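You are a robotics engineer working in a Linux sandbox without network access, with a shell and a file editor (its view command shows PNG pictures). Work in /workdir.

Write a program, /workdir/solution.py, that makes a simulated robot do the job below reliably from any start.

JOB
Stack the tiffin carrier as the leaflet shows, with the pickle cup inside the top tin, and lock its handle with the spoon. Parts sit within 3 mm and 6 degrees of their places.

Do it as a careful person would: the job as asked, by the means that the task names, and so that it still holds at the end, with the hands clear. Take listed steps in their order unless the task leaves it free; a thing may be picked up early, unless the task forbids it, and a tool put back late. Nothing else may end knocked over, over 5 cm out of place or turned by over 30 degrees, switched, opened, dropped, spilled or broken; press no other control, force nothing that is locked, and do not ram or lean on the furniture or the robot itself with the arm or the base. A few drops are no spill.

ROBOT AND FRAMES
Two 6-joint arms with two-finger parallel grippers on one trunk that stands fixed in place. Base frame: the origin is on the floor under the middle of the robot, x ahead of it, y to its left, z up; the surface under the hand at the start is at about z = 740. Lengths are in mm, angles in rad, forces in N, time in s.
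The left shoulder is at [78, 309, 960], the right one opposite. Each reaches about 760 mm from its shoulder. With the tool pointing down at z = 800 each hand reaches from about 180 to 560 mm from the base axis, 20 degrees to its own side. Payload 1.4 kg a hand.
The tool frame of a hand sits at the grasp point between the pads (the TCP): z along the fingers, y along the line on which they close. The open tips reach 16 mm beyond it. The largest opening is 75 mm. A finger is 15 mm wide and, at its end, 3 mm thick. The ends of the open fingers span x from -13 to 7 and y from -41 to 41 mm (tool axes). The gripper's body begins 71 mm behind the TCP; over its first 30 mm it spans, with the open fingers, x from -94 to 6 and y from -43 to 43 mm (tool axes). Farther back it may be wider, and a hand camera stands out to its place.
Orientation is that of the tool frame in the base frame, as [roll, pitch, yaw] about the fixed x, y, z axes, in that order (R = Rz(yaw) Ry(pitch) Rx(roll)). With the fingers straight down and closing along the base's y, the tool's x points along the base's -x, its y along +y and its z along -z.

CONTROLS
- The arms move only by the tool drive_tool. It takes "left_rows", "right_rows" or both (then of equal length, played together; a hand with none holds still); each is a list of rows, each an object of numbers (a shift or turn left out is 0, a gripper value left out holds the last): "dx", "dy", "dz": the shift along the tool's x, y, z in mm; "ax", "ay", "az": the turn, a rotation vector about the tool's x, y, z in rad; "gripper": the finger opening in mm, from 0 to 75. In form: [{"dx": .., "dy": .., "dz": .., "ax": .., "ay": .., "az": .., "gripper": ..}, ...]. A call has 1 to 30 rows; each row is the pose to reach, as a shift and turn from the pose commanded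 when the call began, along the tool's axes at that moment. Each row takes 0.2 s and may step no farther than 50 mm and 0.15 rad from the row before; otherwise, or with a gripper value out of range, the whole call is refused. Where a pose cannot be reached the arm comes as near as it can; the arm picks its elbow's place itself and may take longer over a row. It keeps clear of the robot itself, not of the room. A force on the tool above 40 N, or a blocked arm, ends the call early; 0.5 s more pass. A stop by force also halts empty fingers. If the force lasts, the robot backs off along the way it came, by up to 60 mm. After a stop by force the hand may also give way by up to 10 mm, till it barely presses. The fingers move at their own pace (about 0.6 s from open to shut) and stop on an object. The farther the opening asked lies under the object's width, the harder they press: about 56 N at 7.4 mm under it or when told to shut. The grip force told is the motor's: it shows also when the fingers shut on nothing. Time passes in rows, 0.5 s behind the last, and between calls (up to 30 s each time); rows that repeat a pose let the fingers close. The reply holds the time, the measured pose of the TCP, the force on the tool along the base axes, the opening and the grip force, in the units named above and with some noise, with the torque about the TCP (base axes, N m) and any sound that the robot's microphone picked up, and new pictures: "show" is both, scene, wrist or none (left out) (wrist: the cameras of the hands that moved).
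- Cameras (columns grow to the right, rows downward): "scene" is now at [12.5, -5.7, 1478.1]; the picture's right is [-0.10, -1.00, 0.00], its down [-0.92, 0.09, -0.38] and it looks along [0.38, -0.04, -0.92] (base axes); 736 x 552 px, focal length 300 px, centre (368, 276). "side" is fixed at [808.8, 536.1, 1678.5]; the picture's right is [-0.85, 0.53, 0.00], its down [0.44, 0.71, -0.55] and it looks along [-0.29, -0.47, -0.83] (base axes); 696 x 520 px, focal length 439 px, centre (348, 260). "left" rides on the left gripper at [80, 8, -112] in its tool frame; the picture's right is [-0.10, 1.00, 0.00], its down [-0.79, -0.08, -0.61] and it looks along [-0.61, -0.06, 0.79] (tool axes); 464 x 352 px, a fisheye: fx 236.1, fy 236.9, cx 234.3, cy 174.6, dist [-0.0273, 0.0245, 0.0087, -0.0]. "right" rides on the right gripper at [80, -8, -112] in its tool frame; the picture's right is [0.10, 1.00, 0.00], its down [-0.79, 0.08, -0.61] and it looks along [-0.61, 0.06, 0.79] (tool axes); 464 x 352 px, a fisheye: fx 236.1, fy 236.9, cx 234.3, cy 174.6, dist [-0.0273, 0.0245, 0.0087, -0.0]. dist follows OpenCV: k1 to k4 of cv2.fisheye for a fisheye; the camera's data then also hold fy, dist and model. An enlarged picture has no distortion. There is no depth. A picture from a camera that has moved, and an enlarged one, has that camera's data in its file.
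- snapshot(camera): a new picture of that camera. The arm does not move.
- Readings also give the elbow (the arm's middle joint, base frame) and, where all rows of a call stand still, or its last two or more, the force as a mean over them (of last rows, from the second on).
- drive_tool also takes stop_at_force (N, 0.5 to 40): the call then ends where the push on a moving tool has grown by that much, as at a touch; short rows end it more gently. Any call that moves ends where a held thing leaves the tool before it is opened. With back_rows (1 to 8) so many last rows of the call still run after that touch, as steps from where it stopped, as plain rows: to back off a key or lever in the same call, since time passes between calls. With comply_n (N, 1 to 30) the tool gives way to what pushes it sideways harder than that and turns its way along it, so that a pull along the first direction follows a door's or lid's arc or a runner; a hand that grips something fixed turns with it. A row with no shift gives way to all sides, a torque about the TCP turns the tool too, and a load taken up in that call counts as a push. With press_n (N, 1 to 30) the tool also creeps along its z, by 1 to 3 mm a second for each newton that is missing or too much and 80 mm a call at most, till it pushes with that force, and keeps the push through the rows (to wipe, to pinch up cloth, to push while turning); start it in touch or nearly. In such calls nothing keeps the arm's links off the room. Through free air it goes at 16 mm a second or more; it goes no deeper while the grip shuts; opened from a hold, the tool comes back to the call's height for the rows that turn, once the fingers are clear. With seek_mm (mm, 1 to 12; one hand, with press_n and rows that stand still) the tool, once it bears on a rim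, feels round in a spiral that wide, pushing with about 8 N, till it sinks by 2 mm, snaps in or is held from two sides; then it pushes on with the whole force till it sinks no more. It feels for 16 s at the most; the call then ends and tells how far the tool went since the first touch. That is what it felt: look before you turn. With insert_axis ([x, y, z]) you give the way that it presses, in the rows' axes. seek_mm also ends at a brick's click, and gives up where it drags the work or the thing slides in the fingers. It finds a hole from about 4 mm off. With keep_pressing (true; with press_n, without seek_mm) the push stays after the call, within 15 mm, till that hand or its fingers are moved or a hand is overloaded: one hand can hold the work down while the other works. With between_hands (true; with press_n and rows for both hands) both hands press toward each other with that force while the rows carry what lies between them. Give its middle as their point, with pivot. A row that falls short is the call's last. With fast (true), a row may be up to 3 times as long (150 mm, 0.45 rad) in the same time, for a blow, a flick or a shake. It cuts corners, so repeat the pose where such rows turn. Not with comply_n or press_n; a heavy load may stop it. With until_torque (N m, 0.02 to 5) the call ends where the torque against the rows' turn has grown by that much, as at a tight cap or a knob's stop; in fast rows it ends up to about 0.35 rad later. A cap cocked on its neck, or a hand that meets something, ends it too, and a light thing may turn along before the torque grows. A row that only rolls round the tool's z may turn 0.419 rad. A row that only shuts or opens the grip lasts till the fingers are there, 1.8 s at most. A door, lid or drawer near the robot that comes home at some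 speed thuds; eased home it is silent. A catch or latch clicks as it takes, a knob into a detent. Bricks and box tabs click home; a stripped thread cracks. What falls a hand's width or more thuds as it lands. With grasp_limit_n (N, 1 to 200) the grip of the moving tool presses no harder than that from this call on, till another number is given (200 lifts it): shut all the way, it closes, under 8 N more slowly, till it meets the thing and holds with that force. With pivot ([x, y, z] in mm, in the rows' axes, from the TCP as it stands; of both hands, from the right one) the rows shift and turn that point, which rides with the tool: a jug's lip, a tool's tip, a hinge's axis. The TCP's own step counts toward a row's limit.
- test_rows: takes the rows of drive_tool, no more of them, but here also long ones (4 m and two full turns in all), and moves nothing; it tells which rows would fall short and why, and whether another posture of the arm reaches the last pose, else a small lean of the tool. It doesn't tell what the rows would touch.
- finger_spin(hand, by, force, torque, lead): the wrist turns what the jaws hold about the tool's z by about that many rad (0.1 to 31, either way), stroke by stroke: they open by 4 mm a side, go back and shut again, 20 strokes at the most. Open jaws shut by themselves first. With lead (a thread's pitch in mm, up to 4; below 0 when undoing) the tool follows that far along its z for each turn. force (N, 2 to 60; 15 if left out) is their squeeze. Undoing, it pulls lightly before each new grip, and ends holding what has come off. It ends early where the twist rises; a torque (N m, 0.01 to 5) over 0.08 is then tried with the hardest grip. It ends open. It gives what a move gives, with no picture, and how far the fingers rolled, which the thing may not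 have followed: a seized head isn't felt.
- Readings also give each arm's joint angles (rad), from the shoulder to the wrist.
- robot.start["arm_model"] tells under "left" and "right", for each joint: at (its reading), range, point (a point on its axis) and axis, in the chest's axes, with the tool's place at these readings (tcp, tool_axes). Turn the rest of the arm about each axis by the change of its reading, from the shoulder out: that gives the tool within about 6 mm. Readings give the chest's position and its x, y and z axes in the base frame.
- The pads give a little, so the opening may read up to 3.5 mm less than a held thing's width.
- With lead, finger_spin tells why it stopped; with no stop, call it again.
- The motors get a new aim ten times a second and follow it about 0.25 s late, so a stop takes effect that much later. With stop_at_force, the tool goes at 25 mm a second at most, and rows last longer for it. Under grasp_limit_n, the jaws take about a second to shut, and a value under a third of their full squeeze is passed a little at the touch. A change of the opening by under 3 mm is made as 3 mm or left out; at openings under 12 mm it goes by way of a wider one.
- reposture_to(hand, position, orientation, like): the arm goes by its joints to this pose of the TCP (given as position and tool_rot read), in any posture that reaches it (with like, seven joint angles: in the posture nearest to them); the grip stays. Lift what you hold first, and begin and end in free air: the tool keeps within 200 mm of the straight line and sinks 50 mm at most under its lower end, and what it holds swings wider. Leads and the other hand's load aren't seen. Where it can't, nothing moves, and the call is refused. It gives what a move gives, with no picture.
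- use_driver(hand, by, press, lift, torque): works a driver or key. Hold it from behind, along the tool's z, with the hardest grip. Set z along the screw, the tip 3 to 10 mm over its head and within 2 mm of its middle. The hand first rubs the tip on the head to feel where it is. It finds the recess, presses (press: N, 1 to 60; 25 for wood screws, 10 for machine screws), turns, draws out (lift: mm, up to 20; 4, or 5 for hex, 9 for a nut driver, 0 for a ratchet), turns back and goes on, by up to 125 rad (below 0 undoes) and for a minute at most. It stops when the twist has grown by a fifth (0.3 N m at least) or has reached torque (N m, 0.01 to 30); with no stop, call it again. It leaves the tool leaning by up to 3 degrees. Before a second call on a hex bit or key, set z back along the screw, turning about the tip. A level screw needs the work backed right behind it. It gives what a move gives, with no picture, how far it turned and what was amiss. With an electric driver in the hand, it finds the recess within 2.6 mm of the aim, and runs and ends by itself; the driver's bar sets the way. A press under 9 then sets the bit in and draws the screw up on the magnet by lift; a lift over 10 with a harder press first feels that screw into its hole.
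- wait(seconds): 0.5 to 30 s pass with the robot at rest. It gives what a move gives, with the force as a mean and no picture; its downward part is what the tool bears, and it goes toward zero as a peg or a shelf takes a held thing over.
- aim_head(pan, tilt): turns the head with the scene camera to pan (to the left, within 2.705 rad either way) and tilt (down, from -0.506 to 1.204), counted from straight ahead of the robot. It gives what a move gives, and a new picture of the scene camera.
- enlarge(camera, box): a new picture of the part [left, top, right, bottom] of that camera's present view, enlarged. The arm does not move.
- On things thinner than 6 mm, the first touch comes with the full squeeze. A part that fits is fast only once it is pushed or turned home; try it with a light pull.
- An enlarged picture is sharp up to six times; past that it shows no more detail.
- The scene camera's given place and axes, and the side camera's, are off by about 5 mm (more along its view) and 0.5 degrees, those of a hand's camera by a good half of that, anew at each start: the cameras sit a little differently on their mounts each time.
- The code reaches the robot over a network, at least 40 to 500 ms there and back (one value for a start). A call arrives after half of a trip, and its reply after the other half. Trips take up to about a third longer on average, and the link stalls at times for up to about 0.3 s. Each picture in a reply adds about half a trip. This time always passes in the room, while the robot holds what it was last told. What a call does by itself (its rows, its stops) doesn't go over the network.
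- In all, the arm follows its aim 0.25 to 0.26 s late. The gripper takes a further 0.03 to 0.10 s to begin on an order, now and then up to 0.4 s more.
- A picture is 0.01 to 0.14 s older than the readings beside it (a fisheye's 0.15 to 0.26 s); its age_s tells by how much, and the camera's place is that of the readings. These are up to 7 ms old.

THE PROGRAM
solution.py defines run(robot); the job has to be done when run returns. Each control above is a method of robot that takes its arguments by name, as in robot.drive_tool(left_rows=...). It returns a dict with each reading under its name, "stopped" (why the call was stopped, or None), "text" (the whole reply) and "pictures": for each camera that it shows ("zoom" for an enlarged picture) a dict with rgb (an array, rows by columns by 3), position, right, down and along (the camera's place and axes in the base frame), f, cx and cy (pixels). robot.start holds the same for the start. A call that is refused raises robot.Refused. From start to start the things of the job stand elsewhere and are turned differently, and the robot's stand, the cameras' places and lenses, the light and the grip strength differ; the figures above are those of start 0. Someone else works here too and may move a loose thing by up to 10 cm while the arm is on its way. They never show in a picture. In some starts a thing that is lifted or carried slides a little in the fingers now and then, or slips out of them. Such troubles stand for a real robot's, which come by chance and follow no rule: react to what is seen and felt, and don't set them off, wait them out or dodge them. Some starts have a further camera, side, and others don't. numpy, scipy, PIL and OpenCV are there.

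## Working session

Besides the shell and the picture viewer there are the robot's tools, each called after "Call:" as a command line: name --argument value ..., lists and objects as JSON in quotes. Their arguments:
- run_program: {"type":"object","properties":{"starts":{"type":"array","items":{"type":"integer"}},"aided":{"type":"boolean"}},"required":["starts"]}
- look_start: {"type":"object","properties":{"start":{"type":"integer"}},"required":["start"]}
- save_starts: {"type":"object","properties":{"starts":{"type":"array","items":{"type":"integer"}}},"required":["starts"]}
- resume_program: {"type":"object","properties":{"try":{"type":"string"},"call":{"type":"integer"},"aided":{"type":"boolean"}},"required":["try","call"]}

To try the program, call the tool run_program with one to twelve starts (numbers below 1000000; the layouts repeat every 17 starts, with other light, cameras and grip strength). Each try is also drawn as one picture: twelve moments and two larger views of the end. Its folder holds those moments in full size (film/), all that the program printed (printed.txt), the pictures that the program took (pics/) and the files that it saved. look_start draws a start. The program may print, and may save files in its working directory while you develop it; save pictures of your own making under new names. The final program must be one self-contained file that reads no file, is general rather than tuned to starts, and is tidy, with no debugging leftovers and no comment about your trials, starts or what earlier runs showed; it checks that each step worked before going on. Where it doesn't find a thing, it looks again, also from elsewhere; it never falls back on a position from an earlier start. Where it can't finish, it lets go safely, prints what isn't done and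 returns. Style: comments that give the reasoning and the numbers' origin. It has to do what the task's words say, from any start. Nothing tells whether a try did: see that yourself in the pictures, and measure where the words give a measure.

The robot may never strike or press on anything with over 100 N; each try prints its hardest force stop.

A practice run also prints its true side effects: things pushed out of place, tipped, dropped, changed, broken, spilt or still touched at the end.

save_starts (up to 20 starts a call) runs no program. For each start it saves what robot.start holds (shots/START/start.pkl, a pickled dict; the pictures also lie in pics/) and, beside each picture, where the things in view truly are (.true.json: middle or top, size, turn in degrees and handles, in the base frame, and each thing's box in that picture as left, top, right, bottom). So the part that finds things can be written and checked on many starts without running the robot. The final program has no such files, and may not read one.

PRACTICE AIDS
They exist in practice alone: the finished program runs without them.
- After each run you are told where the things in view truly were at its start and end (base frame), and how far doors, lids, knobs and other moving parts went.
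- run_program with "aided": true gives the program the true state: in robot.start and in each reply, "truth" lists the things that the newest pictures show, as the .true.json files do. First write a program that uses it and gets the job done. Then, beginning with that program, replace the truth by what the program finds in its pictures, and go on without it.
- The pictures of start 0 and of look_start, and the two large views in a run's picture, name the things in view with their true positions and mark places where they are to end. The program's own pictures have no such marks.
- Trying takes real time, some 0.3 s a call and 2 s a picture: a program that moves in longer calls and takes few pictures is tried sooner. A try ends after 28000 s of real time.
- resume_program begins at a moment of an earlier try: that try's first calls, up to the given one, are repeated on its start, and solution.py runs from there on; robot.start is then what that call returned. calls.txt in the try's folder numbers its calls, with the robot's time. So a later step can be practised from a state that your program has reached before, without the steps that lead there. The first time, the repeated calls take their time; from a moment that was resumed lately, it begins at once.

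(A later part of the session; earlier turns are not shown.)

```bash
cd /workdir && cat src/40_arm.py
```

```text
# ------------------------------------------------------------------- robot


class Setback(Exception):
    """A step didn't go as planned; the job looks again and tries anew."""


class Load:
    """A part in a hand: its kind, its grasp, its pose in tool axes, and how to get rid of it."""

    def __init__(self, kind, grasp, origin, reading):
        self.kind, self.grasp = kind, grasp
        self.in_hand = inv(grasp.tool)
        self.origin = origin  # where it was taken; None once it had better stay where it is
        self.origin_reading = reading
        self.way_out = None  # a tool pose to back out to, where it can't simply be lifted


class Arm:
    """One arm: turns poses into rows, and lands where it should in spite of joint friction.

    A pose has three forms: the aim that is commanded, the reading of the motors, and where
    the tool truly is by the last picture.
    """

    # Friction makes each joint trail its aim by about this dead band, and move in small
    # jumps. Aims that swing through the band and die away centre the joints, to about 0.5 mm
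    # at the tool. The elbow swings against the shoulder, so the tool itself barely stirs.
    DEAD_BAND = np.array([3.5, 9, 7, 4, 4, 4]) / 1000
    SWINGS = np.outer([2.6, -2.2, 1.85, -1.55, 1.3, -1.1, 0.9, -0.75, 0],
                      DEAD_BAND * [1, 1, -1, 1, 1, 1])
    STIFFNESS = np.array([80, 80, 80, 10, 10, 10]) * 1000.0  # N mm per rad, from force and give

    def __init__(self, rig, hand):
        self.rig, self.hand, self.load = rig, hand, None
        self.aim, self.aim_is_sure = self.reading, True
        self.sag = np.zeros(6)  # aim less reading, by joint, with the friction centred
        self.shift, self.skew = np.zeros(3), np.zeros(3)  # true pose less reading
        self.mount = inv(self.reading) @ camera_place(rig.lenses[hand])

    @property
    def reading(self):
        reply = self.rig.reply
        return pose(reply[self.hand + "_position"],
                    Rotation.from_euler("xyz", reply[self.hand + "_tool_rot"]).as_matrix())

    @property
    def tool(self):
        return pose(self.reading[:3, 3] + self.shift, rot(self.skew) @ self.reading[:3, :3])

    @property
    def opening(self):
        return self.rig.reply[self.hand + "_opening"]

    @property
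    def force(self):
        return np.array(self.rig.reply[self.hand + "_wrist_force"])

    def seen_at(self, tool):
        """Takes this as the true pose, if the readings can be that far off; tells if so."""
        shift, skew = offset(self.reading, tool)
        credible = norm(shift[:2]) < 45 and abs(shift[2]) < 22 and norm(skew) < 14 * DEG
        if credible:
            self.shift, self.skew = shift, skew
        return credible

    def reading_for(self, tool, share=1.0):
        return pose(tool[:3, 3] - share * self.shift, rot(-share * self.skew) @ tool[:3, :3])

    def bodies(self, fingers_only=False):
        return [apply(self.tool, body) for body in gripper_bodies(self.opening, fingers_only)]

    def play(self, aims, opening=None, **options):
        """Runs through aims, a row each; returns why it ended early, or None."""
        for first in range(0, len(aims), 30):
            batch = np.array(aims[first:first + 30])
            rows = [dict(zip(("dx", "dy", "dz", "ax", "ay", "az"),
                             np.r_[step[:3, 3], rotvec(step[:3, :3])].tolist()))
                    for step in inv(self.aim) @ batch]
            if opening is not None:
                rows[0]["gripper"] = float(opening)
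            reply = self.rig.robot.drive_tool(**{self.hand + "_rows": rows}, **options)
            self.rig.reply, self.aim = reply, batch[-1]
            if reply["stopped"] or "out of reach" in reply["text"]:
                self.aim, self.aim_is_sure = self.reading, False
                return reply["stopped"] or "out of reach"
        return None

    def aims_at(self, joints):
        return tools_at(self.hand, np.clip(joints + self.sag, JOINT_LOW, JOINT_HIGH))

    def follow(self, readings, stride, opening=None, **options):
        """Moves so that the readings follow a chain; returns why it ended early, or None."""
        joints = joints_for(self.hand, np.array([self.reading, *readings]))
        # Each joint is led by its dead band, or the tool would swerve as they set off in turn.
        rates = np.diff(joints, axis=0) * len(readings)
        aims = self.aims_at(joints[1:] + 0.9 * self.DEAD_BAND * np.clip(rates / 0.004, -1, 1))
        rows = paced(np.array([self.aim, *aims]), stride)
        return self.play(rows + rows[-1:], opening, **options)  # the last row lets it arrive

    def insist(self, stopped):
        if stopped:
            raise Setback(f"the {self.hand} arm was stopped: {stopped}")

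    def glide(self, tool, stride=10, slack=np.inf, loose=Z):
        """A straight move of the true tool, then settling till it reads within slack."""
        goal = self.reading_for(tool)
        if apart(self.reading, goal) > 3 or slack == np.inf:
            self.insist(self.follow([between(self.reading, goal, share)
                                     for share in np.linspace(0.08, 1, 12)], stride))
        joints = joints_for(self.hand, goal)
        for _ in range(3):
            if apart(self.reading, goal, loose) < slack:
                break
            self.insist(self.play(self.aims_at(joints + self.SWINGS)))
            # The limit keeps the aim from creeping on and on where the tool bears on something.
            self.sag = np.clip(self.sag + 0.5 * (joints - joints_for(self.hand, self.reading)),
                               -0.022, 0.022)

    def press_down(self, force):
        """Bears down with this force, and lets up again.

        Each joint's aim is set ahead by as much as the force bends it, so nothing pushes sideways.
        """
        joints = joints_for(self.hand, self.reading)
        heights = tools_at(self.hand, joints + 1e-4 * np.eye(7, 6))[:, 2, 3]
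        give = (heights[6] - heights[:6]) / 1e-4 / self.STIFFNESS
        start, asked = joints_for(self.hand, self.aim), 0.0

        def ramp(to):
            levels = np.linspace(asked, to, int(abs(to - asked) / 2.5) + 2)[1:]
            return tools_at(self.hand, start + np.outer([*levels, to, to, to], give))

        for _ in range(4):
            missing = force - self.force[2]
            if missing < 1.5 or asked > 1.3 * force:
                break
            self.insist(self.play(ramp(asked + 0.8 * missing)))
            asked += 0.8 * missing
        self.insist(self.play(ramp(0.0)))

    def rise_to(self, height):
        """Goes straight up. After a stop the aim is uncertain; in free air it is the reading."""
        for _ in range(3):
            self.glide(shifted(self.tool, Z * max(height - self.tool[2, 3], 0)))
            if self.aim_is_sure:
                break
            self.aim = self.reading
            self.aim_is_sure = self.tool[2, 3] > height - 6

    def travel(self, tool, solids, opening=None):
        """A long move round the obstacles. The error seen at its start fades on the way."""
        widest, load = max(self.opening, opening or 0), self.load
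        balls = laden_balls(widest, load.kind, load.in_hand) if load else gripper_balls(widest)
        chain = route(self.hand, self.tool, tool, balls, solids)
        if chain is None:
            raise Setback(f"no free way for the {self.hand} arm")
        along = effort(chain)
        shares = np.clip(1 - along / max(along[-1], 400), 0, 1)
        readings = [self.reading_for(*pair) for pair in zip(chain, shares)]
        self.shift, self.skew = self.shift * shares[-1], self.skew * shares[-1]
        self.sag *= 0.5  # much of it belongs to the posture that is left behind
        self.insist(self.follow(readings, 25 if self.load else 40, opening))

    def grip(self, opening, **options):
        self.play([self.aim] * 3, opening, **options)

    def measure_mount(self):
        """Finds where the hand's camera sits, by the open fingertips; tells if it did."""
        view = self.rig.enlarged(self.hand, apply(self.tool, corners((0, 0, -10), (5, 55, 26))), 6)
        fit = locate("fingers", self.tool, view, 14, spreads(10, 10, 0.2, 0.2), turn=0)
        if fit.share > 0.6:
            self.mount = inv(fit.place) @ view.place
        return fit.share > 0.9


class Rig:
    """The robot: its arms, its last readings, and enlarged views from its cameras."""

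    def __init__(self, robot):
        self.robot, self.reply = robot, robot.start
        self.lenses = {name: robot.snapshot(camera=name)["pictures"][name]
                       for name in ("scene", *ARM_FOOT)}
        self.arms = {hand: Arm(self, hand) for hand in ARM_FOOT}
        self.head = camera_place(self.lenses["scene"])

    def overview(self):
        return View(self.robot.snapshot(camera="scene")["pictures"]["scene"], self.head)

    def camera(self, name):
        return self.head if name == "scene" else self.arms[name].tool @ self.arms[name].mount

    def enlarged(self, name, points, margin):
        """A view that holds the points with margin mm round them."""
        lens = self.lenses[name]
        local = apply(inv(self.camera(name)), points)
        local = (local[:, None] + margin * np.array([X, -X, Y, -Y])).reshape(-1, 3)
        if name == "scene":
            offsets = local[:, :2] / local[:, 2:]
        else:  # the fisheye's radius grows with the angle, to within a percent
            offsets = unit(local[:, :2]) * np.arctan2(norm(local[:, :2]), local[:, 2])[:, None]
        pixels = offsets * lens["f"] + [lens["cx"], lens["cy"]]
        size = np.array(lens["rgb"].shape[1::-1])
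        # Undone, the fisheye's outermost columns would swamp the rest of the picture.
        border = np.array([0 if name == "scene" else 30, 0])
        low = np.clip(pixels.min(axis=0), border, size - border - 40)
        high = np.clip(pixels.max(axis=0), low + 40, size - border)
        reply = self.robot.enlarge(camera=name, box=np.r_[low, high].tolist())
        return View(reply["pictures"]["zoom"], self.camera(name))
```

```bash
cd /workdir && cat src/20_vision.py
```

```text
# ------------------------------------------------------------------- parts
# Sizes measured on enlarged pictures. A part's origin is the middle of its foot, with x
# along the posts, lugs or slots; the spoon's is the middle of its axis, x toward the bowl.

TABLE = 740.0
POST_X, POST_TOP = 58.3, 177.0
SILL = 155.0  # the lower edge of each post's window, which is 7.5 mm square
HEIGHT = {"frame": 8.0, "tin": 48.0, "lid": 20.0, "cup": 23.0, "handle": 46.0, "spoon": 7.0}
RADIUS = {"frame": 60.0, "tin": 55.0, "lid": 55.0, "cup": 23.0}
ROUND = ("lid", "cup")
SHANK_RADIUS, BOWL = 2.5, 79.0
ON_REST = pose(21 * Z, rot(15 * DEG * X))  # how the spoon lies over the table, on its rest
OFF_REST = pose(4.5 * Z, rot(-DEG * Y))

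# Colour layers in which an edge is looked for; ANY takes a step either way in any of them.
PALE, TEAL, BRIGHT, BLACK, STEEL, ANY = range(6)

# An edge model is an array with a row for each sample: its point, half the stretch of edge
# that it stands for, the direction in which its layer falls, and the layer.


def edge_rows(points, along, falling, layer):
    points = np.atleast_2d(points)
    columns = [np.broadcast_to(v, points.shape) for v in (points, along, falling)]
    return np.column_stack(columns + [np.full(len(points), layer)])


def ring(radius, z, layer, falling=1, count=60):
    angles = (np.arange(count) + 0.5) * 2 * np.pi / count
    out = np.column_stack([np.cos(angles), np.sin(angles), np.zeros(count)])
    along = np.cross(Z, out) * min(1.5, np.pi * radius / count)
    return edge_rows(out * radius + Z * z, along, out * falling, layer)


def line(a, b, falling, layer, count):
    a, b = np.asarray(a, float), np.asarray(b, float)
    shares = (np.arange(count) + 0.5) / count
    return edge_rows(a + np.outer(shares, b - a), (b - a) * 0.35 / count, falling, layer)


def toward(edges, eye):
    """For samples on an upright wall round the z axis: how squarely it faces the eye."""
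    return np.sum(unit(edges[:, :2]) * unit(eye - edges[:, :3])[:, :2], axis=1)


def box_outline(middle, half, eye, layer, spacing, rounding=0.0, axes=(0, 1, 2)):
    """The edges of a box that form its outline as seen from the eye."""
    rows = [np.zeros((0, 10))]
    core = np.asarray(half, float) - rounding
    for axis, s, t in itertools.product(axes, (-1, 1), (-1, 1)):
        along, one, other = np.roll(np.eye(3), -axis, axis=0) * [[1], [s], [t]]
        centre = middle + (one + other) * core
        if ((eye - centre) @ one > 0) != ((eye - centre) @ other > 0):
            out = unit(np.cross(along, eye - centre))
            out *= np.sign(out @ (one + other))
            centre = centre + rounding * out
            count = int(2 * core[axis] / spacing)
            if count:
                rows.append(line(centre - along * core, centre + along * core, out, layer, count))
    return np.vstack(rows)


def sight_meets_box(points, eye, middle, half):
    sight = points - eye
    sight[np.abs(sight) < 1e-9] = 1e-9
    a, b = (np.subtract(middle, half) - eye) / sight, (np.add(middle, half) - eye) / sight
    return np.minimum(a, b).max(axis=1) < np.maximum(a, b).min(axis=1)


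def frame_edges(eye):
    rows = [ring(60, 8, PALE)]
    for x in (-POST_X, POST_X):
        # The posts mirror the table, so their sides are faint; their flat tips shine.
        rows.append(box_outline(np.array([x, 0, 90]), (1.5, 7, 73), eye, ANY, 14, axes=(2,)))
        for s in (-1, 1):
            edge = x + 0.7 * s
            rows.append(line((edge, -3, POST_TOP), (edge, 3, POST_TOP), s * X, PALE, 3))
            rows.append(line((x - 0.5, 3 * s, POST_TOP), (x + 0.5, 3 * s, POST_TOP),
                             s * Y, PALE, 3))
    return np.vstack(rows)


def tin_edges(eye):
    lugs = []
    for s, t in itertools.product((-1, 1), repeat=2):
        lugs.append(line((56 * s, 8.2 * t, 42), (64 * s, 8.2 * t, 42), -t * Y, PALE, 3))
        lugs.append(line((56 * s, 11.2 * t, 42), (64 * s, 11.2 * t, 42), t * Y, PALE, 3))
        lugs.append(line((64 * s, 8.2 * t, 42), (64 * s, 11.2 * t, 42), s * X, PALE, 1))
    lugs = np.vstack(lugs)
    sight = eye - lugs[:, :3]
    at_rim = lugs[:, :2] + sight[:, :2] * 6 / np.maximum(sight[:, 2:], 1)
    return np.vstack([ring(55, 48, PALE, count=80), lugs[norm(at_rim) > 56]])


def lid_edges(eye):
    """The flange's top: against what lies behind it on the far side, else against shade."""
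    far, near = ring(55.1, 20, TEAL), ring(55.2, 20, BRIGHT)
    inner, knob = ring(49.4, 20, BRIGHT, falling=-1, count=40), ring(10, 14.3, BRIGHT, count=16)
    return np.vstack([far[toward(far, eye) < 0.08], near[toward(near, eye) >= 0.08],
                      inner[toward(inner, eye) < -0.1], knob[toward(knob, eye) > 0.1]])


def seated_lid_edges(eye):
    """From low down, the tin's bright rim outshines the flange's top; its foot shows better."""
    far, near = ring(55.1, 20, TEAL), ring(55, 17.7, TEAL)
    inner, knob = ring(49.4, 20, BRIGHT, falling=-1, count=48), ring(10, 14.3, BRIGHT, count=16)
    return np.vstack([far[toward(far, eye) < 0], near[toward(near, eye) >= 0],
                      inner, knob[toward(knob, eye) > 0.1]])


def handle_edges(eye):
    boxes = [((0, 0, 2.5), (55, 13.8, 2.5), 0), ((0, 0, 2.5), (8.9, 31.9, 2.5), 0),
             ((0, 0, 41.5), (8.8, 31.8, 4.5), 3.4)]
    for s in (-1, 1):
        boxes += [((65.85 * s, 0, 2.5), (4.85, 13.8, 2.5), 0),
                  ((0, 28.2 * s, 21), (8.8, 3.5, 17), 1.5)]
        boxes += [((58 * s, 10.95 * t, 2.5), (3, 2.85, 2.5), 0) for t in (-1, 1)]
    edges = np.vstack([box_outline(np.array(middle), half, eye, BLACK, 4.2, rounding)
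                       for middle, half, rounding in boxes])
    beside = edges[:, :3] + 1.6 * edges[:, 6:9]
    covered = [sight_meets_box(beside, eye, middle, half) for middle, half, _ in boxes]
    return edges[~np.any(covered, axis=0)]


def finger_edges(_):
    """The outline of the wide-open fingertips in their own hand's camera, in tool axes."""
    rows = []
    for s in (-1, 1):
        rows += [line((5, 38.2 * s, 16), (5, 40.4 * s, 16), Z, BLACK, 4),
                 line((5, 40.7 * s, 15), (5, 45.3 * s, -10), s * Y, BLACK, 8),
                 line((4, 37.75 * s, 16), (-7, 37.9 * s, 16), Z, BLACK, 3),
                 line((-10, 37.9 * s, 14), (-33.6, 37.9 * s, -20), -X, BLACK, 12)]
    return np.vstack(rows)


def spoon_edges(eye):
    rise = np.arctan2(eye[2], eye[1])
    across = np.array([0, -np.sin(rise), np.cos(rise)])
    rows = [line(-100 * X - 0.4 * across, -100 * X + 0.4 * across, -X, STEEL, 2)]
    for s in (-1, 1):
        side = np.vstack([line((-100, 0.7, 0), (-94, SHANK_RADIUS, 0), s * across, STEEL, 2),
                          line((-94, SHANK_RADIUS, 0), (56, SHANK_RADIUS, 0), s * across, STEEL, 22)])
        # The shank is a mirror. Seen squarely, it is grey only where it throws the sight above
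        # the horizon; seen lengthwise, it is grey from side to side.
        lengthwise = np.abs(unit(eye - side[:, :3])[:, 0]) ** 3
        share = s * lengthwise + (1 - lengthwise) * np.sin((s + 1) * np.pi / 4 - rise / 2)
        for column in (1, 4):
            side[:, column:column + 2] = np.outer(side[:, column] * share, across[1:])
        rows.append(side)
    bowl = ring(1, 0.3, STEEL, count=36)
    bowl[:, :6] *= [21, 14, 1, 14, 9, 0]
    bowl[:, 0] += BOWL
    return np.vstack(rows + [bowl[bowl[:, 0] > 59.5]])


# A model's name begins with its part's kind.
EDGES = {"frame": frame_edges, "tin": tin_edges, "lid": lid_edges, "lid on tin": seated_lid_edges,
         "cup": lambda _: ring(RADIUS["cup"], HEIGHT["cup"], PALE, count=48),
         "cup in tin": lambda _: ring(RADIUS["cup"], HEIGHT["cup"], BRIGHT, falling=-1, count=48),
         "handle": handle_edges, "spoon": spoon_edges, "fingers": finger_edges}

# ------------------------------------------------------------------ vision


def camera_place(picture):
    axes = np.column_stack([picture["right"], picture["down"], picture["along"]])
    return pose(picture["position"], Rotation.from_matrix(axes).as_matrix())


def is_table(rgb):
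    """The table is a dull red: green is about 0.67 of red, and blue nearly as strong."""
    r, g, b = np.moveaxis(rgb, -1, 0)
    return (g < 0.8 * r) & (g < 1.33 * b)


class View:
    """A picture without distortion, its camera's pose, and its colour layers."""

    def __init__(self, picture, place):
        self.place, self.f = place, picture["f"]
        self.centre = np.array([picture["cx"], picture["cy"]]) - 0.5
        rgb = picture["rgb"].astype(np.float32)
        self.size = np.array(rgb.shape[1::-1])
        # Exposure differs between cameras, so the table's red is brought to 100.
        table = rgb[::4, ::4][is_table(rgb[::4, ::4])]
        if len(table) > 200:
            rgb *= 100 / np.clip(np.median(table[:, 0]), 60, 170)
        self.rgb = rgb
        r, g, b = np.moveaxis(rgb, -1, 0)
        light = np.maximum(r, g)
        tint = np.abs(r - g) / (light + 10)  # tells a black part from its shadow
        # A mirror may be white or nearly black, but it is greyer than table, wood and lids.
        steel = 25 * np.log(light + 10) - 130 * np.abs(r - (g + b) / 2) / (light + 10)
        self.layers = np.dstack([1.3 * (g - 0.67 * r), 0.7 * (g - r), g,
                                 -0.35 * light - 100 * tint, steel])

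    @property
    def eye(self):
        return self.place[:3, 3]

    def project(self, points):
        local = (points - self.eye) @ self.place[:3, :3]
        return self.centre + self.f * local[..., :2] / np.maximum(local[..., 2:], 1.0)

    def on_plane(self, pixels, z):
        flat = (np.asarray(pixels) - self.centre) / self.f
        rays = np.concatenate([flat, np.ones_like(flat[..., :1])], -1) @ self.place[:3, :3].T
        return self.eye + rays * (z - self.eye[2]) / np.minimum(rays[..., 2:], -1e-3)

    def scale_at(self, point):
        """Pixels per millimetre."""
        return self.f / max((point - self.eye) @ self.place[:3, 2], 30.0)

    def covered(self, pixels, bodies):
        """Which pixels lie outside the picture or within the outline of a convex body."""
        hidden = np.any((pixels < 2) | (pixels > self.size - 3), axis=1)
        for body in bodies:
            hidden |= inside_hull(pixels, self.project(body))
        return hidden


def inside_hull(points, corners):
    hull = cv2.convexHull(corners.astype(np.float32))[:, 0]
    sides, offsets = np.roll(hull, -1, axis=0) - hull, points[:, None] - hull
    return np.all(sides[:, 0] * offsets[..., 1] >= sides[:, 1] * offsets[..., 0], axis=1)


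def sample(image, pixels):
    flat = pixels.reshape(pixels.shape[0], -1, 2).astype(np.float32)
    values = cv2.remap(image, flat, None, cv2.INTER_LINEAR, borderMode=cv2.BORDER_REPLICATE)
    return values.reshape(pixels.shape[:-1] + image.shape[2:])


class Drawn:
    """The edges of a part at a pose as a view would show them, less what bodies hide."""

    def __init__(self, kind, place, view, bodies=()):
        edges = EDGES[kind]((view.eye - place[:3, 3]) @ place[:3, :3])
        self.total = len(edges)
        edges = edges[~view.covered(view.project(apply(place, edges[:, :3])), bodies)]
        self.points, self.layer = apply(place, edges[:, :3]), edges[:, 9].astype(int)
        self.pixels = view.project(self.points)
        self.along = view.project(self.points + edges[:, 3:6] @ place[:3, :3].T) - self.pixels
        falling = view.project(self.points + 0.1 * edges[:, 6:9] @ place[:3, :3].T) - self.pixels
        normal = unit(self.along[:, ::-1] * [1, -1])
        self.normal = normal * np.sign(np.sum(normal * falling, axis=1))[:, None]


def find_steps(view, drawn, reach):
    """Offset (px) and height of the likeliest step across each sample; height 0 if none."""
    pitch, blur = 0.5, 0.9
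    kernel = np.arange(-5, 6) * pitch
    kernel = -kernel * np.exp(-0.5 * (kernel / blur) ** 2)
    kernel /= kernel[kernel > 0].sum()
    count = int(reach / pitch) + 7
    offsets = np.arange(-count, count + 1) * pitch
    pixels = (drawn.pixels[:, None, None] + offsets[:, None] * drawn.normal[:, None, None]
              + np.linspace(-1, 1, 7)[:, None, None] * drawn.along[:, None, None])
    profile = sample(view.layers, pixels).mean(axis=1)
    fall = np.lib.stride_tricks.sliding_window_view(profile, len(kernel), axis=1) @ kernel
    fall = np.dstack([fall, 1.5 * norm(fall[..., :STEEL])])
    rows = np.arange(len(fall))
    fall, offsets = fall[rows, :, drawn.layer], offsets[6:-6]
    before, here, after = fall[:, :-2], fall[:, 1:-1], fall[:, 2:]
    peaks = np.where((here >= before) & (here > after) & (here > 6), here, 0)
    best = np.argmax(np.sqrt(peaks) * np.exp(-0.5 * (offsets / reach) ** 2), axis=1)
    a, b, c = before[rows, best], here[rows, best], after[rows, best]
    fraction = np.clip(0.5 * (c - a) / np.maximum(2 * b - a - c, 1e-6), -0.5, 0.5)
    return offsets[best] + pitch * fraction, peaks[rows, best]


class Fit:
    """A fitted pose; of the samples in view, `share` lie on a step, and `seen` of them all."""

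    def __init__(self, place, hits=0.0, shown=1, total=1):
        self.place, self.share, self.seen = place, hits / max(shown, 1), hits / total

    @property
    def good(self):
        return self.share > 0.5 and self.seen > 0.22


def spreads(sideways, height, tilt, turn, roll=None):
    """How far a guess may be off (mm, degrees): along its own x, y and z, and about them."""
    return np.array([sideways, sideways, height, (roll or tilt) * DEG, tilt * DEG, turn * DEG])


def spread_axes(guess):
    """Takes a shift and turn from the base axes to those of the guess, laid level."""
    return np.kron(np.eye(2), rot(-Z * yaw_of(guess)))


FREE = spreads(50, 12, 8, 15)
UNLEVELLED = spreads(50, 12, 0.6, 15)
STANDING = spreads(50, 0.2, 0.01, 15)
UPRIGHT = spreads(50, 0.4, 0.3, 15)  # for the frame, whose posts show the camera's tilt


def refine(kind, place, sights, spread=FREE, reaches=(3.5, 2.5, 1.6, 1.0, 0.8), prior=None):
    """Pulls a model's edges onto the steps in (view, hiding bodies) pairs: robust least squares."""
    prior = place if prior is None else prior
    stiffness = spread_axes(prior).T / np.square(spread) @ spread_axes(prior)
    if kind.startswith(ROUND):
        stiffness[3:, 3:] += 1e6 * np.outer(prior[:3, 2], prior[:3, 2])  # no spin shows
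    for reach in reaches:
        matches, shown, total = [], 0, 0
        for view, bodies in sights:
            drawn = Drawn(kind, place, view, bodies)
            if len(drawn.pixels) < 8:
                return Fit(place)
            scale = view.scale_at(drawn.points.mean(axis=0))
            across, height = find_steps(view, drawn, max(reach * scale, 1.5))
            matches.append((view, apply(inv(place), drawn.points), drawn.normal / scale,
                            drawn.pixels + across[:, None] * drawn.normal,
                            np.minimum(height / 18, 1)))
            shown, total = shown + len(across), total + drawn.total
        for _ in range(4):
            astray = np.concatenate(offset(prior, place))
            matrix, pull, hits = stiffness.copy(), -stiffness @ astray, 0.0
            for view, local, normal, found, strength in matches:
                points = apply(place, local)
                pixels = view.project(points)
                miss = np.sum((found - pixels) * normal, axis=1)
                slope = np.column_stack([np.sum((view.project(points + 0.01 * axis) - pixels)
                                                * normal, axis=1) for axis in (X, Y, Z)]) / 0.01
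                slope = np.hstack([slope, np.cross(points - place[:3, 3], slope)])
                # Neighbouring samples err together, so each counts as good to 0.4 mm only.
                weight = strength / (1 + (2.5 * miss / reach) ** 2) ** 2 / 0.4**2
                matrix += slope.T @ (weight[:, None] * slope)
                pull += slope.T @ (weight * miss)
                hits += np.sum((strength > 0) * np.exp(-(miss / 0.6) ** 4))
            step = np.linalg.solve(matrix, pull)
            place = pose(place[:3, 3] + step[:3], rot(step[3:]) @ place[:3, :3])
    return Fit(place, hits, shown, total)


class Slopes:
    """A shrunken picture's gradients, for scoring many poses of a model quickly."""

    def __init__(self, view, cell):
        self.cell = max(cell, 1.0)
        blurred = cv2.GaussianBlur(view.layers, (0, 0), 0.7 * self.cell)
        columns, rows = (np.arange(0, n, self.cell) for n in view.size)
        down, right = np.gradient(sample(blurred, np.dstack(np.meshgrid(columns, rows))),
                                  axis=(0, 1))
        slopes = np.stack([right, down], axis=-1)
        self.slopes = np.pad(slopes[:, :, [PALE, TEAL, BRIGHT, BLACK, STEEL, BRIGHT]],
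                             ((1, 1), (1, 1), (0, 0), (0, 0)))

    def best_shift(self, drawn, span):
        """The best score of the drawn edges within span px either way, and its shift."""
        steps = np.arange(-int(span / self.cell), int(span / self.cell) + 1)
        cells = np.rint(drawn.pixels / self.cell).astype(int) + 1
        columns = np.clip(cells[:, :1] + steps, 0, self.slopes.shape[1] - 1)[:, None]
        rows = np.clip(cells[:, 1:] + steps, 0, self.slopes.shape[0] - 1)[:, :, None]
        layer = drawn.layer[:, None, None]
        fall = -np.einsum("nijk,nk->nij", self.slopes[rows, columns, layer], drawn.normal)
        score = np.clip(np.where(layer == ANY, np.abs(fall), fall) / 9, -0.3, 1).sum(axis=0)
        row, column = np.unravel_index(np.argmax(score), score.shape)
        return score[row, column] / drawn.total, steps[[column, row]] * self.cell


def spun(place, angle):
    return place @ level((0, 0, 0), angle)


def locate(kind, guess, view, span, spread=FREE, turn=8 * DEG, riders=(), bodies=()):
    """Finds a part within span mm and turn rad of a guess.

    riders are bodies that hide it and go with it (in its axes); bodies stay where they are.
    """
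    def hiding(place):
        return [apply(place, body) for body in riders] + list(bodies)

    middle = apply(guess, Z[None] * HEIGHT.get(kind.split()[0], 0))[0]
    scale, sight = view.scale_at(middle), middle - view.eye
    coarse = Slopes(view, 1.5 * scale)
    has_ring = kind not in ("handle", "spoon")
    turns = [0] if has_ring else np.linspace(-turn, turn, 2 * int(turn / (2.5 * DEG)) + 1)
    # A wrong distance changes the apparent size enough to matter only from close by.
    depths = np.linspace(-0.5, 0.5, 5) * span if norm(sight) < 400 and spread[2] > 5 else (0,)
    tries = []
    for angle, depth in itertools.product(turns, depths):
        place = shifted(spun(guess, angle), unit(sight) * depth)
        drawn = Drawn(kind, place, view, hiding(place))
        if len(drawn.pixels) >= 8:
            score, shift = coarse.best_shift(drawn, span * scale)
            shift = view.place[:3, :2] @ shift / view.scale_at(middle + unit(sight) * depth)
            if len(depths) == 1:
                shift -= sight * shift[2] / sight[2]
            tries.append((score, shifted(place, shift)))
    best = Fit(guess)
    for _, place in sorted(tries, key=lambda t: -t[0])[:3]:
        fit = refine(kind, place, [(view, hiding(place))], spread)
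        if turn and kind in ("tin", "frame"):
            # The ring is placed; the lugs or posts now tell the turn.
            fine, slack = Slopes(view, 0.7 * scale), 3 * scale * (kind == "frame")
            angle = max(np.arange(-turn, turn, DEG), key=lambda a: fine.best_shift(
                Drawn(kind, spun(fit.place, a), view, hiding(fit.place)), slack)[0])
            fit = refine(kind, spun(fit.place, angle), [(view, hiding(fit.place))], spread,
                         (2.0, 1.4, 1.0, 0.8), prior=spun(place, angle))
        # A fit that strays far beyond the guess's spread has caught something else.
        astray = np.abs(spread_axes(guess) @ np.concatenate(offset(guess, fit.place))) / spread
        if fit.seen > best.seen and astray[2:5].max() < 3.5:
            best = fit
        if best.share > 0.85:
            break
    return best


def triangulate(kind, place, sights, span, spread):
    """Slides each end of a long part along the first view's sight till the second view agrees."""
    (first, _), (second, bodies) = sights
    sight = unit(place[:3, 3] - first.eye)
    hinge = unit(np.cross(sight, place[:3, 0])) / 100  # a mm at the spoon's ends
    steps = np.arange(-span, span + 1, 1.5)
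    slopes = Slopes(second, 0.8 * second.scale_at(place[:3, 3]))
    tries = [pose(place[:3, 3] + depth * sight, rot(tip * hinge) @ place[:3, :3])
             for depth, tip in itertools.product(steps, steps)]
    best = max(tries, key=lambda each: slopes.best_shift(Drawn(kind, each, second, bodies), 0)[0])
    fit = refine(kind, best, sights, spread, (2.5, 1.6, 1.0, 0.8), prior=place)
    agreed = refine(kind, fit.place, sights[1:], spread / 1000, (0.8,))
    return fit if agreed.share > 0.45 else Fit(place)


class Plan:
    """A view laid flat on the table, CELL mm to the pixel, with x down the rows."""

    CELL = 3.0
    XS, YS = np.arange(90, 1020, CELL), np.arange(-850, 1000, CELL)
    # Each kind's colour, the height of its plainest face, and its half length and width.
    SHAPES = {"frame": ("steel", 8, 60, 60), "tin": ("steel", 48, 55, 55),
              "lid": ("teal", 14, 55, 55), "cup": ("steel", 23, 22, 22),
              "handle": ("black", 3, 71, 13), "spoon": ("steel", 20, 100, 14)}

    def __init__(self, view):
        self.view = view
        r, g, b = np.moveaxis(view.rgb, -1, 0)
        grey = np.clip((g / (r + 1) - 0.74) / 0.14, 0, 1) * (g < 1.3 * r) * (g < 1.3 * b)
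        colours = {"table": is_table(cv2.GaussianBlur(view.rgb, (0, 0), 1)),
                   "teal": np.clip((g - 1.2 * r) / 15, 0, 1),
                   "steel": grey * np.clip((g - 52) / 20, 0, 1),
                   "black": grey * np.clip((76 - g) / 15, 0, 1)}
        self.colours = {name: image.astype(np.float32) for name, image in colours.items()}

    def flat(self, colour, height=0.0):
        points = np.stack(np.meshgrid(self.XS, self.YS, [TABLE + height], indexing="ij"), -1)
        pixels = self.view.project(points[:, :, 0]).astype(np.float32)
        return cv2.remap(self.colours[colour], pixels, None, cv2.INTER_LINEAR)

    def stencil(self, kind, yaw):
        """Weights that give a shape's mean colour less that of a band round it."""
        _, _, length, width = self.SHAPES[kind]
        steps = np.arange(-(length + 12) // self.CELL, 1) * self.CELL
        x, y = np.meshgrid(*[np.r_[steps, -steps[-2::-1]]] * 2, indexing="ij")
        x, y = x * np.cos(yaw) + y * np.sin(yaw), y * np.cos(yaw) - x * np.sin(yaw)
        if length == width:
            pieces = [np.hypot(x, y) - length]
        elif kind == "spoon":
            pieces = [np.hypot((x - BOWL) / 1.5, y) - width,
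                      np.maximum(np.abs(x + 22) - 76, np.abs(y) - 2.2)]
        else:
            pieces = [np.maximum(np.abs(x) - length, np.abs(y) - width)]
        weights = 0.0
        for outside in pieces:
            inside, band = outside < 0, (outside > 3) & (outside < 10)
            weights += inside / inside.sum() - band / band.sum()
        return (weights / len(pieces)).astype(np.float32)

    def candidates(self, kind, count, lift=0.0):
        """Rough poses of up to count patches shaped and coloured like this kind, best first."""
        colour, height, length, width = self.SHAPES[kind]
        image = self.flat(colour, height + lift)
        yaws = ([0.0] if length == width else
                np.arange(0, 360, 2.5) * DEG if kind == "spoon" else np.arange(0, 180, 5) * DEG)
        score, best_yaw = np.full(image.shape, -1.0), np.zeros(image.shape)
        for yaw in yaws:
            match = cv2.filter2D(image, -1, self.stencil(kind, yaw))
            best_yaw[match > score] = yaw
            score = np.maximum(score, match)
        # Parts have table round them; patches on the leaflet, the walls and the arms don't.
        side = 2 * int((length + 45) / self.CELL) + 1
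        score *= np.minimum(cv2.blur(self.flat("table", height + lift), (side, side)) / 0.3, 1)
        found = []
        while len(found) < count and score.max() > 0.33:
            i, j = np.unravel_index(np.argmax(score), score.shape)
            place = level((self.XS[i], self.YS[j], TABLE + lift), best_yaw[i, j])
            found.append(place @ ON_REST if kind == "spoon" else place)
            score[np.hypot(self.XS[:, None] - self.XS[i], self.YS - self.YS[j]) < length + 20] = -1
        return found

    def patches(self, mask, least_area):
        """Bounds (x from, x to, y from, y to) of the connected patches of a flat mask."""
        _, _, stats, _ = cv2.connectedComponentsWithStats(mask.astype(np.uint8))
        return [(self.XS[i], self.XS[i + rows - 1], self.YS[j], self.YS[j + columns - 1])
                for j, i, columns, rows, area in stats[1:] if area * self.CELL**2 > least_area]

    def table_bounds(self):
        table = cv2.morphologyEx(self.flat("table"), cv2.MORPH_OPEN, np.ones((5, 5))) > 0.5
        bounds = np.array(self.patches(table, 1500)).reshape(-1, 4)
        if not len(bounds):
            return None
        return bounds[:, 0].min(), bounds[:, 1].max(), bounds[:, 2].min(), bounds[:, 3].max()

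    def tall_things(self, table):
        """Bounds of things on the table that are larger than any part, such as the leaflet."""
        side = 2 * int(64 / self.CELL) + 1
        solid = cv2.medianBlur((self.flat("table") < 0.5).astype(np.uint8), 5)
        solid = cv2.morphologyEx(solid, cv2.MORPH_OPEN, np.ones((side, side)))
        solid[(self.XS < 480) | (self.XS > table[1] - 25)] = 0  # nearer are the parked arms
        solid[:, (self.YS < table[2] + 25) | (self.YS > table[3] - 25)] = 0
        return self.patches(solid, 8000)

    def free_radius(self):
        """For each cell, how far it is to anything that isn't bare table."""
        table = cv2.medianBlur((self.flat("table") > 0.5).astype(np.uint8), 3)
        return cv2.distanceTransform(table, cv2.DIST_L2, 5) * self.CELL
```

```bash
cd /workdir && cat src/50_bench.py dev/hooks.py
```

```text
# ------------------------------------------------------------------- bench
# The leaflet's steps, each with the height of the seated part's foot over the table.

LAYERS = [("tin", 5.0), ("lid", 35.3), ("tin", 51.4), ("lid", 81.7), ("tin", 97.8),
          ("cup", 102.5), ("lid", 128.1), ("handle", 148.1)]
# The spoon lies on the windows' sills; the leaflet shows its shank centred on the stack.
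SPOON_SEAT = pose((20, 0, SILL + SHANK_RADIUS))
# Only part way in, it tips over the handle's end till the window's top stops it.
HANGING = pose((50.5, 0, -1.9), rot(16.7 * DEG * Y)) @ pose(-50.5 * X)
PLATE = corners((35, 0, 850), (128, 445, 0))  # hides the table's near edge from the head


class Part:
    def __init__(self, kind, place):
        self.kind, self.place = kind, place

    @property
    def body(self):
        return apply(self.place, part_body(self.kind))

    def distance(self, place):
        return norm(self.place[:2, 3] - place[:2, 3])


class Bench:
    """What is known of the table: where the parts are, and what the arms must keep off."""

    def __init__(self, rig):
        self.rig = rig
        self.frame, self.loose = None, []
        self.layers = []  # the seated parts, in the frame's axes
        self.plan = Plan(rig.overview())
        self.table = self.plan.table_bounds()
        if self.table is None:
            raise Setback("the table isn't in view")
        # Walls may stand just beyond the table's edges.
        _, far, right, left = self.table
        self.fixtures = ROBOT + [block(far + 30, 2000, -2000, 2000, 0, 2000),
                                 block(-500, 2000, -2000, right - 40, 0, 2000),
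                                 block(-500, 2000, left + 40, 2000, 0, 2000)]
        self.rest = []  # the spoon's rest, taken to be under the spoon where that is first seen

    @property
    def stack(self):
        return [Part(part.kind, self.frame.place @ part.place) for part in self.layers]

    def solids(self, without=None):
        """Obstacles: everything but one part."""
        parts = [part for part in [self.frame, *self.stack, *self.loose]
                 if part not in (None, without)]
        rest = [] if without and without.kind == "spoon" else self.rest
        return self.fixtures + rest + [solid for part in parts
                                       for solid in part_solids(part.kind, part.place)]

    def stack_body(self, layers):
        """In the frame's axes, what so many layers hide of it; its posts stand outside them."""
        tops = [z + HEIGHT[kind] for kind, z in LAYERS[:layers] if kind in ("tin", "lid")]
        return [drum(RADIUS["tin"] + 0.5, 8, max(tops))] if tops else []

    def hiders(self, part):
        """In the part's axes, the bodies of the stack that may stand in front of it."""
        if part is self.frame:
            return self.stack_body(len(self.layers))
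        if part.kind != "spoon" or part.place[2, 3] < TABLE + 100:
            return []
        bodies = [corners((x, 0, 165), (2, 7.5, 12)) for x in (-POST_X, POST_X)]
        bodies += [corners((0, 0, 190), (10, 33, 5)), corners((0, -28, 172), (10, 5, 19))]  # arch
        return [apply(inv(part.place) @ self.frame.place, body) for body in bodies]

    def examine(self, kind, guess, span=22, spread=STANDING, turn=None, riders=(), model=None,
                camera="scene"):
        """A close look at what may be a part."""
        view = self.rig.enlarged(camera, Part(kind, guess).body, span + 14)
        turn = turn or (90 * DEG if kind in ("tin", "frame") else 8 * DEG)
        if kind == "spoon" and guess[2, 3] < TABLE + 30:  # is there wood under it?
            beside = corners((-5, 0, -8), (25, 11, 0))
            _, g, b = np.median(sample(view.rgb, view.project(apply(guess, beside))), axis=0)
            if g < 1.25 * b:
                guess = standing(kind, guess, view.eye, lying=OFF_REST)
        fit = locate(model or kind, guess, view, span, spread, turn, riders,
                     [PLATE] if camera == "scene" else [])
        if kind in ("tin", "lid"):  # their rims are alike, so the colour inside has to agree
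            inside = view.project(apply(fit.place, ring(35, HEIGHT[kind], 0)[:, :3]))
            if (np.median(sample(view.layers, inside)[:, TEAL]) > 8) != (kind == "lid"):
                return Fit(guess)
        return fit

    def first_survey(self):
        """Finds the parts and tall things, and corrects the head camera's pose by them.

        The frame's posts show its tilt, and the parts' feet its height.
        """
        self.find_frame(UNLEVELLED)
        self.find_loose(UNLEVELLED)
        eye = self.rig.head[:3, 3]
        fix = pose(eye, turn_onto(self.frame.place[:3, 2], Z)) @ pose(-eye)
        feet = [(fix @ part.place)[2, 3] for part in [self.frame, *self.loose]
                if part.kind in ("frame", "tin", "lid")]
        fix = shifted(fix, Z * (TABLE - np.median(feet)))
        self.rig.head = self.plan.view.place = fix @ self.rig.head
        for part in [self.frame, *self.loose]:
            part.place = standing(part.kind, fix @ part.place, self.rig.head[:3, 3])
        for near, _, right, left in self.plan.tall_things(self.table):
            self.fixtures.append(block(near, 2000, right, left, TABLE, TABLE + 280))

    def find_loose(self, spread=STANDING):
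        """Looks over the table; a part that lies where it was known to isn't examined anew."""
        self.plan = Plan(self.rig.overview())
        known, self.loose = self.loose, []
        wanted = [kind for kind, _ in LAYERS[len(self.layers):]] + ["spoon"]
        guesses = {kind: self.plan.candidates(kind, wanted.count(kind) + 3)
                   for kind in ("lid", "tin", "handle", "cup", "spoon") if kind in wanted}
        self.loose = [part for part in known
                      if any(part.distance(guess) < 9 for guess in guesses.get(part.kind, ()))]
        for kind in guesses:
            for guess in guesses[kind]:
                if (len(self.parts_of(kind)) < wanted.count(kind)
                        and not self.behind_stack(guess)
                        and all(part.distance(guess) > 30 for part in self.loose)):
                    fit = self.examine(kind, guess, spread=spread)
                    if convincing(kind, fit):
                        self.loose.append(Part(kind, fit.place))
        self.note_rest()

    def find_under(self, hand, kind):
        """Looks for a part on the table under a hand's camera."""
        x, y, _ = eye = self.rig.camera(hand)[:3, 3]
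        plan = Plan(self.rig.enlarged(hand, corners((x + 70, y, TABLE), (110, 330, 0)), 0))
        for guess in plan.candidates(kind, 3):
            fit = self.examine(kind, guess, spread=FREE, camera=hand)
            if convincing(kind, fit) and self.frame.distance(fit.place) > 60:
                self.loose.append(Part(kind, standing(kind, fit.place, eye)))
                break
        self.note_rest()

    def behind_stack(self, place):
        view = self.plan.view
        bodies = self.stack_body(len(self.layers)) + [drum(RADIUS["frame"], 0, 8)]
        return view.covered(view.project(place[None, :3, 3]),
                            [apply(self.frame.place, body) for body in bodies])[0]

    def note_rest(self):
        for spoon in self.parts_of("spoon"):
            self.rest = self.rest or [Solid(spoon.place, (-5, 0, -9), (50, 20, 12))]

    def parts_of(self, kind):
        return [part for part in self.loose if part.kind == kind]

    def forget(self, part):
        self.loose = [other for other in self.loose if other is not part]

    def find_frame(self, spread=UPRIGHT):
        """Finds the frame; of its two like poses, that whose y points away from the head."""
        riders = self.stack_body(len(self.layers) + 1) if self.frame else []
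        best = self.frame and self.examine("frame", self.frame.place, 20, spread, 30 * DEG, riders)
        if not best or best.share < 0.62:
            # It is new to us or has been moved: whatever tops it shows where to look.
            self.plan = Plan(self.rig.overview())
            tops = [("frame", 0.0)] + [layer for layer in LAYERS[:len(self.layers) + 1]
                                       if layer[0] in ("tin", "lid")]
            for kind, lift in tops[-2:] if self.frame else tops[:1]:
                for guess in self.plan.candidates(kind, 5, lift):
                    if not best or best.share < 0.8:
                        fit = self.examine("frame", shifted(guess, -Z * lift), 22, spread,
                                           riders=riders)
                        best = fit if not best or fit.seen > best.seen else best
        if not best or not best.good:
            raise Setback("the frame isn't in view")
        place = matched("frame", best.place, self.facing_head(best.place[:3, 3]))
        self.frame = self.frame or Part("frame", place)
        self.frame.place = place

    def facing_head(self, spot):
        x, y, _ = spot - self.rig.head[:3, 3]
        return level(spot, np.arctan2(y, x) - np.pi / 2)

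    def seat(self):
        """Where the next layer belongs. A tin has some play, and its lid and cup go by it."""
        kind, z = LAYERS[len(self.layers)]
        tins = [part.place[:3, 3] * [1, 1, 0] for part in self.layers if part.kind == "tin"]
        play = tins[-1] * {"lid": 1, "cup": 0.5}.get(kind, 0) if tins else 0 * Z
        return self.frame.place @ pose(play + Z * z)

    def next_layer(self):
        """The next layer's part if it is on the stack, well seated or not; else None."""
        kind, seat = LAYERS[len(self.layers)][0], self.seat()
        span, spread = (32, spreads(50, 1, 1, 1)) if kind == "cup" else (15, FREE)
        for lift in (0,) if kind == "cup" else (0, 22):
            fit = self.examine(kind, shifted(seat, Z * lift), span, spread, 20 * DEG,
                               model="cup in tin" if kind == "cup" else None)
            if (fit.share > 0.6 and self.frame.distance(fit.place) < span
                    and fit.place[2, 3] > seat[2, 3] - 8):
                return Part(kind, matched(kind, fit.place, seat))
        return None

    def accept(self, part):
        """Counts the next layer's part as stacked if it is well within 3 mm and 6 degrees."""
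        seat = self.seat()
        shift, turn = offset(seat, part.place)
        # Distance is what the camera judges worst, so the place is taken at the seat's height.
        place = standing(part.kind, part.place, self.rig.head[:3, 3], seat[2, 3])
        # Only the cup is free to stand off centre; what is down and level is held by its seat.
        seated = (norm(offset(seat, place)[0]) < (1.8 if part.kind == "cup" else 3.8)
                  and shift[2] < (3.2 if part.kind == "handle" else 2.5)
                  and norm(turn[:2]) < (3 if part.kind == "handle" else 1.6) * DEG)
        if seated:
            self.layers.append(Part(part.kind, inv(self.frame.place) @ place))
        return seated

    def spoon_seat(self):
        return self.frame.place @ SPOON_SEAT

    def spoon_in_posts(self):
        """The spoon if it is in a post's window, home or not; else None."""
        seat, best = self.spoon_seat(), Fit(None)
        for guess in (seat @ pose(15 * X), seat @ HANGING @ pose(70 * X)):
            view = self.rig.enlarged("scene", Part("spoon", guess).body, 45)
            bodies = [apply(guess, body) for body in self.hiders(Part("spoon", guess))]
            # Its shank has flats, and it comes to rest rolled 15 degrees to either side.
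            for way, roll in itertools.product((-15, 15), (-15, 15)):
                fit = locate("spoon", guess @ pose(way * X, rot(roll * DEG * X)), view, 22,
                             spreads(50, 0.3, 0.3, 5, roll=8), 8 * DEG, bodies=bodies)
                best = fit if fit.seen > best.seen else best
            if best.share > 0.8:
                break
        return Part("spoon", best.place) if convincing("spoon", best) else None

    def free_spots(self, part, keep_off):
        """Places of bare table with room for the part, 190 mm or more from keep_off."""
        room = norm(part_body(part.kind)[:, :2]).max() + 22
        free = self.plan.free_radius()
        return [np.array([x, y, TABLE])
                for i, x in list(enumerate(Plan.XS))[::8] for j, y in list(enumerate(Plan.YS))[::8]
                if 250 < x < 620 and abs(y) < 640 and norm(keep_off[:2, 3] - (x, y)) > 190
                and (free[i, j] > room or part.distance(pose((x, y, 0))) < 17)]


def convincing(kind, fit):
    return fit.share > (0.55 if kind == "spoon" else 0.68) and fit.seen > 0.45


def standing(kind, place, eye, floor=TABLE, lying=None):
    """The pose slid along the line of sight till the part stands level on a floor."""
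    if lying is None:
        lying = np.eye(4) if kind != "spoon" else ON_REST if place[2, 3] > TABLE + 10 else OFF_REST
    rim = Z * HEIGHT[kind] * (kind in RADIUS)
    middle = apply(place, rim[None])[0]
    middle += (middle - eye) * (floor + lying[2, 3] - place[2, 3]) / (middle - eye)[2]
    return level((*middle[:2], floor), yaw_of(place)) @ lying


def matched(kind, place, other):
    """Of the poses that look alike by the part's symmetry, the one turned most like other."""
    turn = wrap(yaw_of(other) - yaw_of(place))
    return spun(place, turn if kind in ROUND else np.round(turn / np.pi) * np.pi)


# DEV HOOKS
import pickle, time, traceback, sys, builtins, base64
np.set_printoptions(precision=1, suppress=True, linewidth=200)
LOG = []; STATES = {}; _logf = []
def log(*a):
    if not _logf: _logf.append(open('log.txt', 'w'))
    builtins.print(*a, file=_logf[0], flush=True)
def print(*a, **k):
    log(Proxy.n, *a); builtins.print(Proxy.n, *[str(x)[:110] for x in a])
class Proxy:
    n = 0; t = 0.0; last = None; F = np.zeros(3); truth = {}
    def __init__(s, r): s.r = r; s.start = r.start; s.Refused = r.Refused
    def __getattr__(s, k):
        f = getattr(s.r, k)
        def g(**a):
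            out = f(**a); Proxy.n += 1; Proxy.last = out
            if out.get('time'): Proxy.t = out['time']
            if k == 'drive_tool':
                h = 'left' if 'left_rows' in a else 'right'
                Proxy.F = np.array(out[h + '_wrist_force'])
                odd = [l for l in out['text'].split('\n') if 'out of reach' in l or not l.startswith(('left', 'right', 'chest', 'head', 'time', 'stops so far'))]
                if out['stopped'] or odd: log('   !!', Proxy.n, out['stopped'], odd)
                if norm(Proxy.F) > 12: log('   force', Proxy.n, Proxy.F, out[h + '_position'])
            return out
        return g
NAMES = {'tiffin frame': 'frame', 'tiffin tin': 'tin', 'tin lid': 'lid', 'pickle cup': 'cup', 'carrying handle': 'handle', 'locking spoon': 'spoon'}
def true_of(kind, place):
    T = [t for t in (Proxy.last or {}).get('truth') or [] if NAMES.get(t['name']) == kind]
    if not T: return ''
    t = min(T, key=lambda t: norm(np.array(t['centre']) - place[:3, 3] - Z * HEIGHT[kind] / 2))
    return 'T %d %d %.0f y%d t%d' % (*t['centre'][:2], t['centre'][2] - t['size'][2] / 2 * (kind != 'spoon'), t['yaw'], t['tilt'])
def note(who, kind, guess, view, fit, a=(), k={}):
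    LOG.append(dict(n=getattr(view, 'n', Proxy.n), who=who, kind=kind, guess=guess, cam=view.place, a=a, k=k, fit=fit.place, share=fit.share, truth=(Proxy.last or {}).get('truth')))
    d, r = offset(guess, fit.place)
    log(' %3d %-10s %-6s %.2f/%.2f %s t%.1f y%.0f d%s r%s F%s %s' % (Proxy.n, who, kind, fit.share, fit.seen, fit.place[:3, 3], tilt_of(fit.place) / DEG, yaw_of(fit.place) / DEG, d, r / DEG, np.rint(Proxy.F).astype(int), true_of(kind, fit.place)))
_locate = locate
def locate(kind, guess, view, span, spread=FREE, turn=8 * DEG, riders=(), bodies=()):
    fit = _locate(kind, guess, view, span, spread, turn, riders, bodies)
    note(sys._getframe(1).f_code.co_name, kind, guess, view, fit, (span, spread, turn), dict(riders=riders, bodies=bodies))
    return fit
_triangulate = triangulate
def triangulate(kind, place, sights, span, spread):
    fit = _triangulate(kind, place, sights, span, spread)
    note('stereo', kind, place, sights[1][0], fit, (span, spread), dict(bodies=sights[1][1]))
    if JOB:
        P = inv(JOB[0].bench.spoon_seat()) @ fit.place
        log('       tip', apply(P, -100 * X[None])[0], 'bowl', apply(P, BOWL * X[None])[0], 'rot', rotvec(P[:3, :3]) / DEG, 'agree %.2f' % refine(kind, fit.place, sights[1:], spread / 1000, (0.8,)).share)
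    return fit
JOB = []
def after(cls, name, f):
    o = getattr(cls, name)
    def g(*a, **k):
        r = o(*a, **k); f(r, *a, **k); return r
    setattr(cls, name, g)
def before(cls, name, f):
    o = getattr(cls, name)
    def g(*a, **k):
        f(*a, **k); return o(*a, **k)
    setattr(cls, name, g)
SUMMARY = []
before(Job, "achieve", lambda s, *a: JOB.insert(0, s))
def _take(s, m, *a, **k):
    SUMMARY.append('%s@%d' % (m.part.kind[:3], Proxy.n))
    log('TAKE', Proxy.n, 't=%.0f' % Proxy.t, m.part.kind, m.hand, m.part.place[:3, 3], '->', m.goal[:3, 3], 'lean %.0f cost %.1f' % (m.grasp.family[1] / DEG, m.cost), np.array(m.grasp.family[0]))
before(Job, 'close_on', _take)
after(Rig, 'enlarged', lambda r, *a, **k: setattr(r, 'n', Proxy.n))
after(Arm, 'grip', lambda r, s, o, **k: log('   grip', Proxy.n, o, '->', s.opening, 'shift', s.shift, 'skew', s.skew / DEG, 'sag', s.sag * 1000, 'F', Proxy.F))
after(Arm, 'seen_at', lambda r, s, t: LOG.append(dict(n=Proxy.n, who='seen', hand=s.hand, reading=s.reading, tool=t, load=s.load and s.load.kind)))
after(Job, 'sight_load', lambda r, s, arm: log('     in hand off', *[v * k for v, k in zip(offset(inv(arm.load.grasp.tool), arm.load.in_hand), (1, 1 / DEG))]))
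before(Bench, 'accept', lambda s, p: log('SEATED?', Proxy.n, len(s.layers), p.kind, *[v * k for v, k in zip(offset(s.seat(), p.place), (1, 1 / DEG))]))
after(Bench, 'accept', lambda r, s, p: (SUMMARY.append('ok' if r else 'NO'), log('   ->', r)))
def freeze(o, memo):
    if isinstance(o, (Plan, Proxy)): return None
    if isinstance(o, dict): return {k: (('shape', v.shape) if k == 'rgb' else freeze(v, memo)) for k, v in o.items() if k not in ('pictures', 'truth')}
    if isinstance(o, list): return [freeze(v, memo) for v in o]
    if type(o).__name__ in globals() and hasattr(o, '__dict__'):
        if id(o) not in memo:
            memo[id(o)] = d = {'__c': type(o).__name__}; d.update(freeze(o.__dict__, memo))
        return memo[id(o)]
    return o
def thaw(o, memo):
    if isinstance(o, list): return [thaw(v, memo) for v in o]
    if not isinstance(o, dict): return o
    if '__c' not in o: return {k: (np.zeros(v[1], np.uint8) if k == 'rgb' else thaw(v, memo)) for k, v in o.items()}
    if id(o) not in memo:
        c = globals()[o['__c']]; memo[id(o)] = x = c.__new__(c); x.__dict__.update({k: thaw(v, memo) for k, v in o.items() if k != '__c'})
    return memo[id(o)]
for _n in ('add_layer', 'lock'):
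    if hasattr(Job, _n): before(Job, _n, lambda s, *a: STATES.__setitem__(Proxy.n, pickle.dumps(freeze(s, {}))))
def revive(robot, blob, n):
    job = thaw(pickle.loads(base64.b64decode(blob)), {}); job.rig.robot = robot; Proxy.n = n
    job.bench.plan = Plan(job.rig.overview()); return job
_run = run
def run(robot):
    try: _run(Proxy(robot))
    except Exception: builtins.print(traceback.format_exc()[-700:]); log(traceback.format_exc())
    pickle.dump(LOG, open('log.pkl', 'wb')); pickle.dump(STATES, open('states.pkl', 'wb'))
    builtins.print(' '.join(SUMMARY), 'cpu %.0f' % time.process_time())
```

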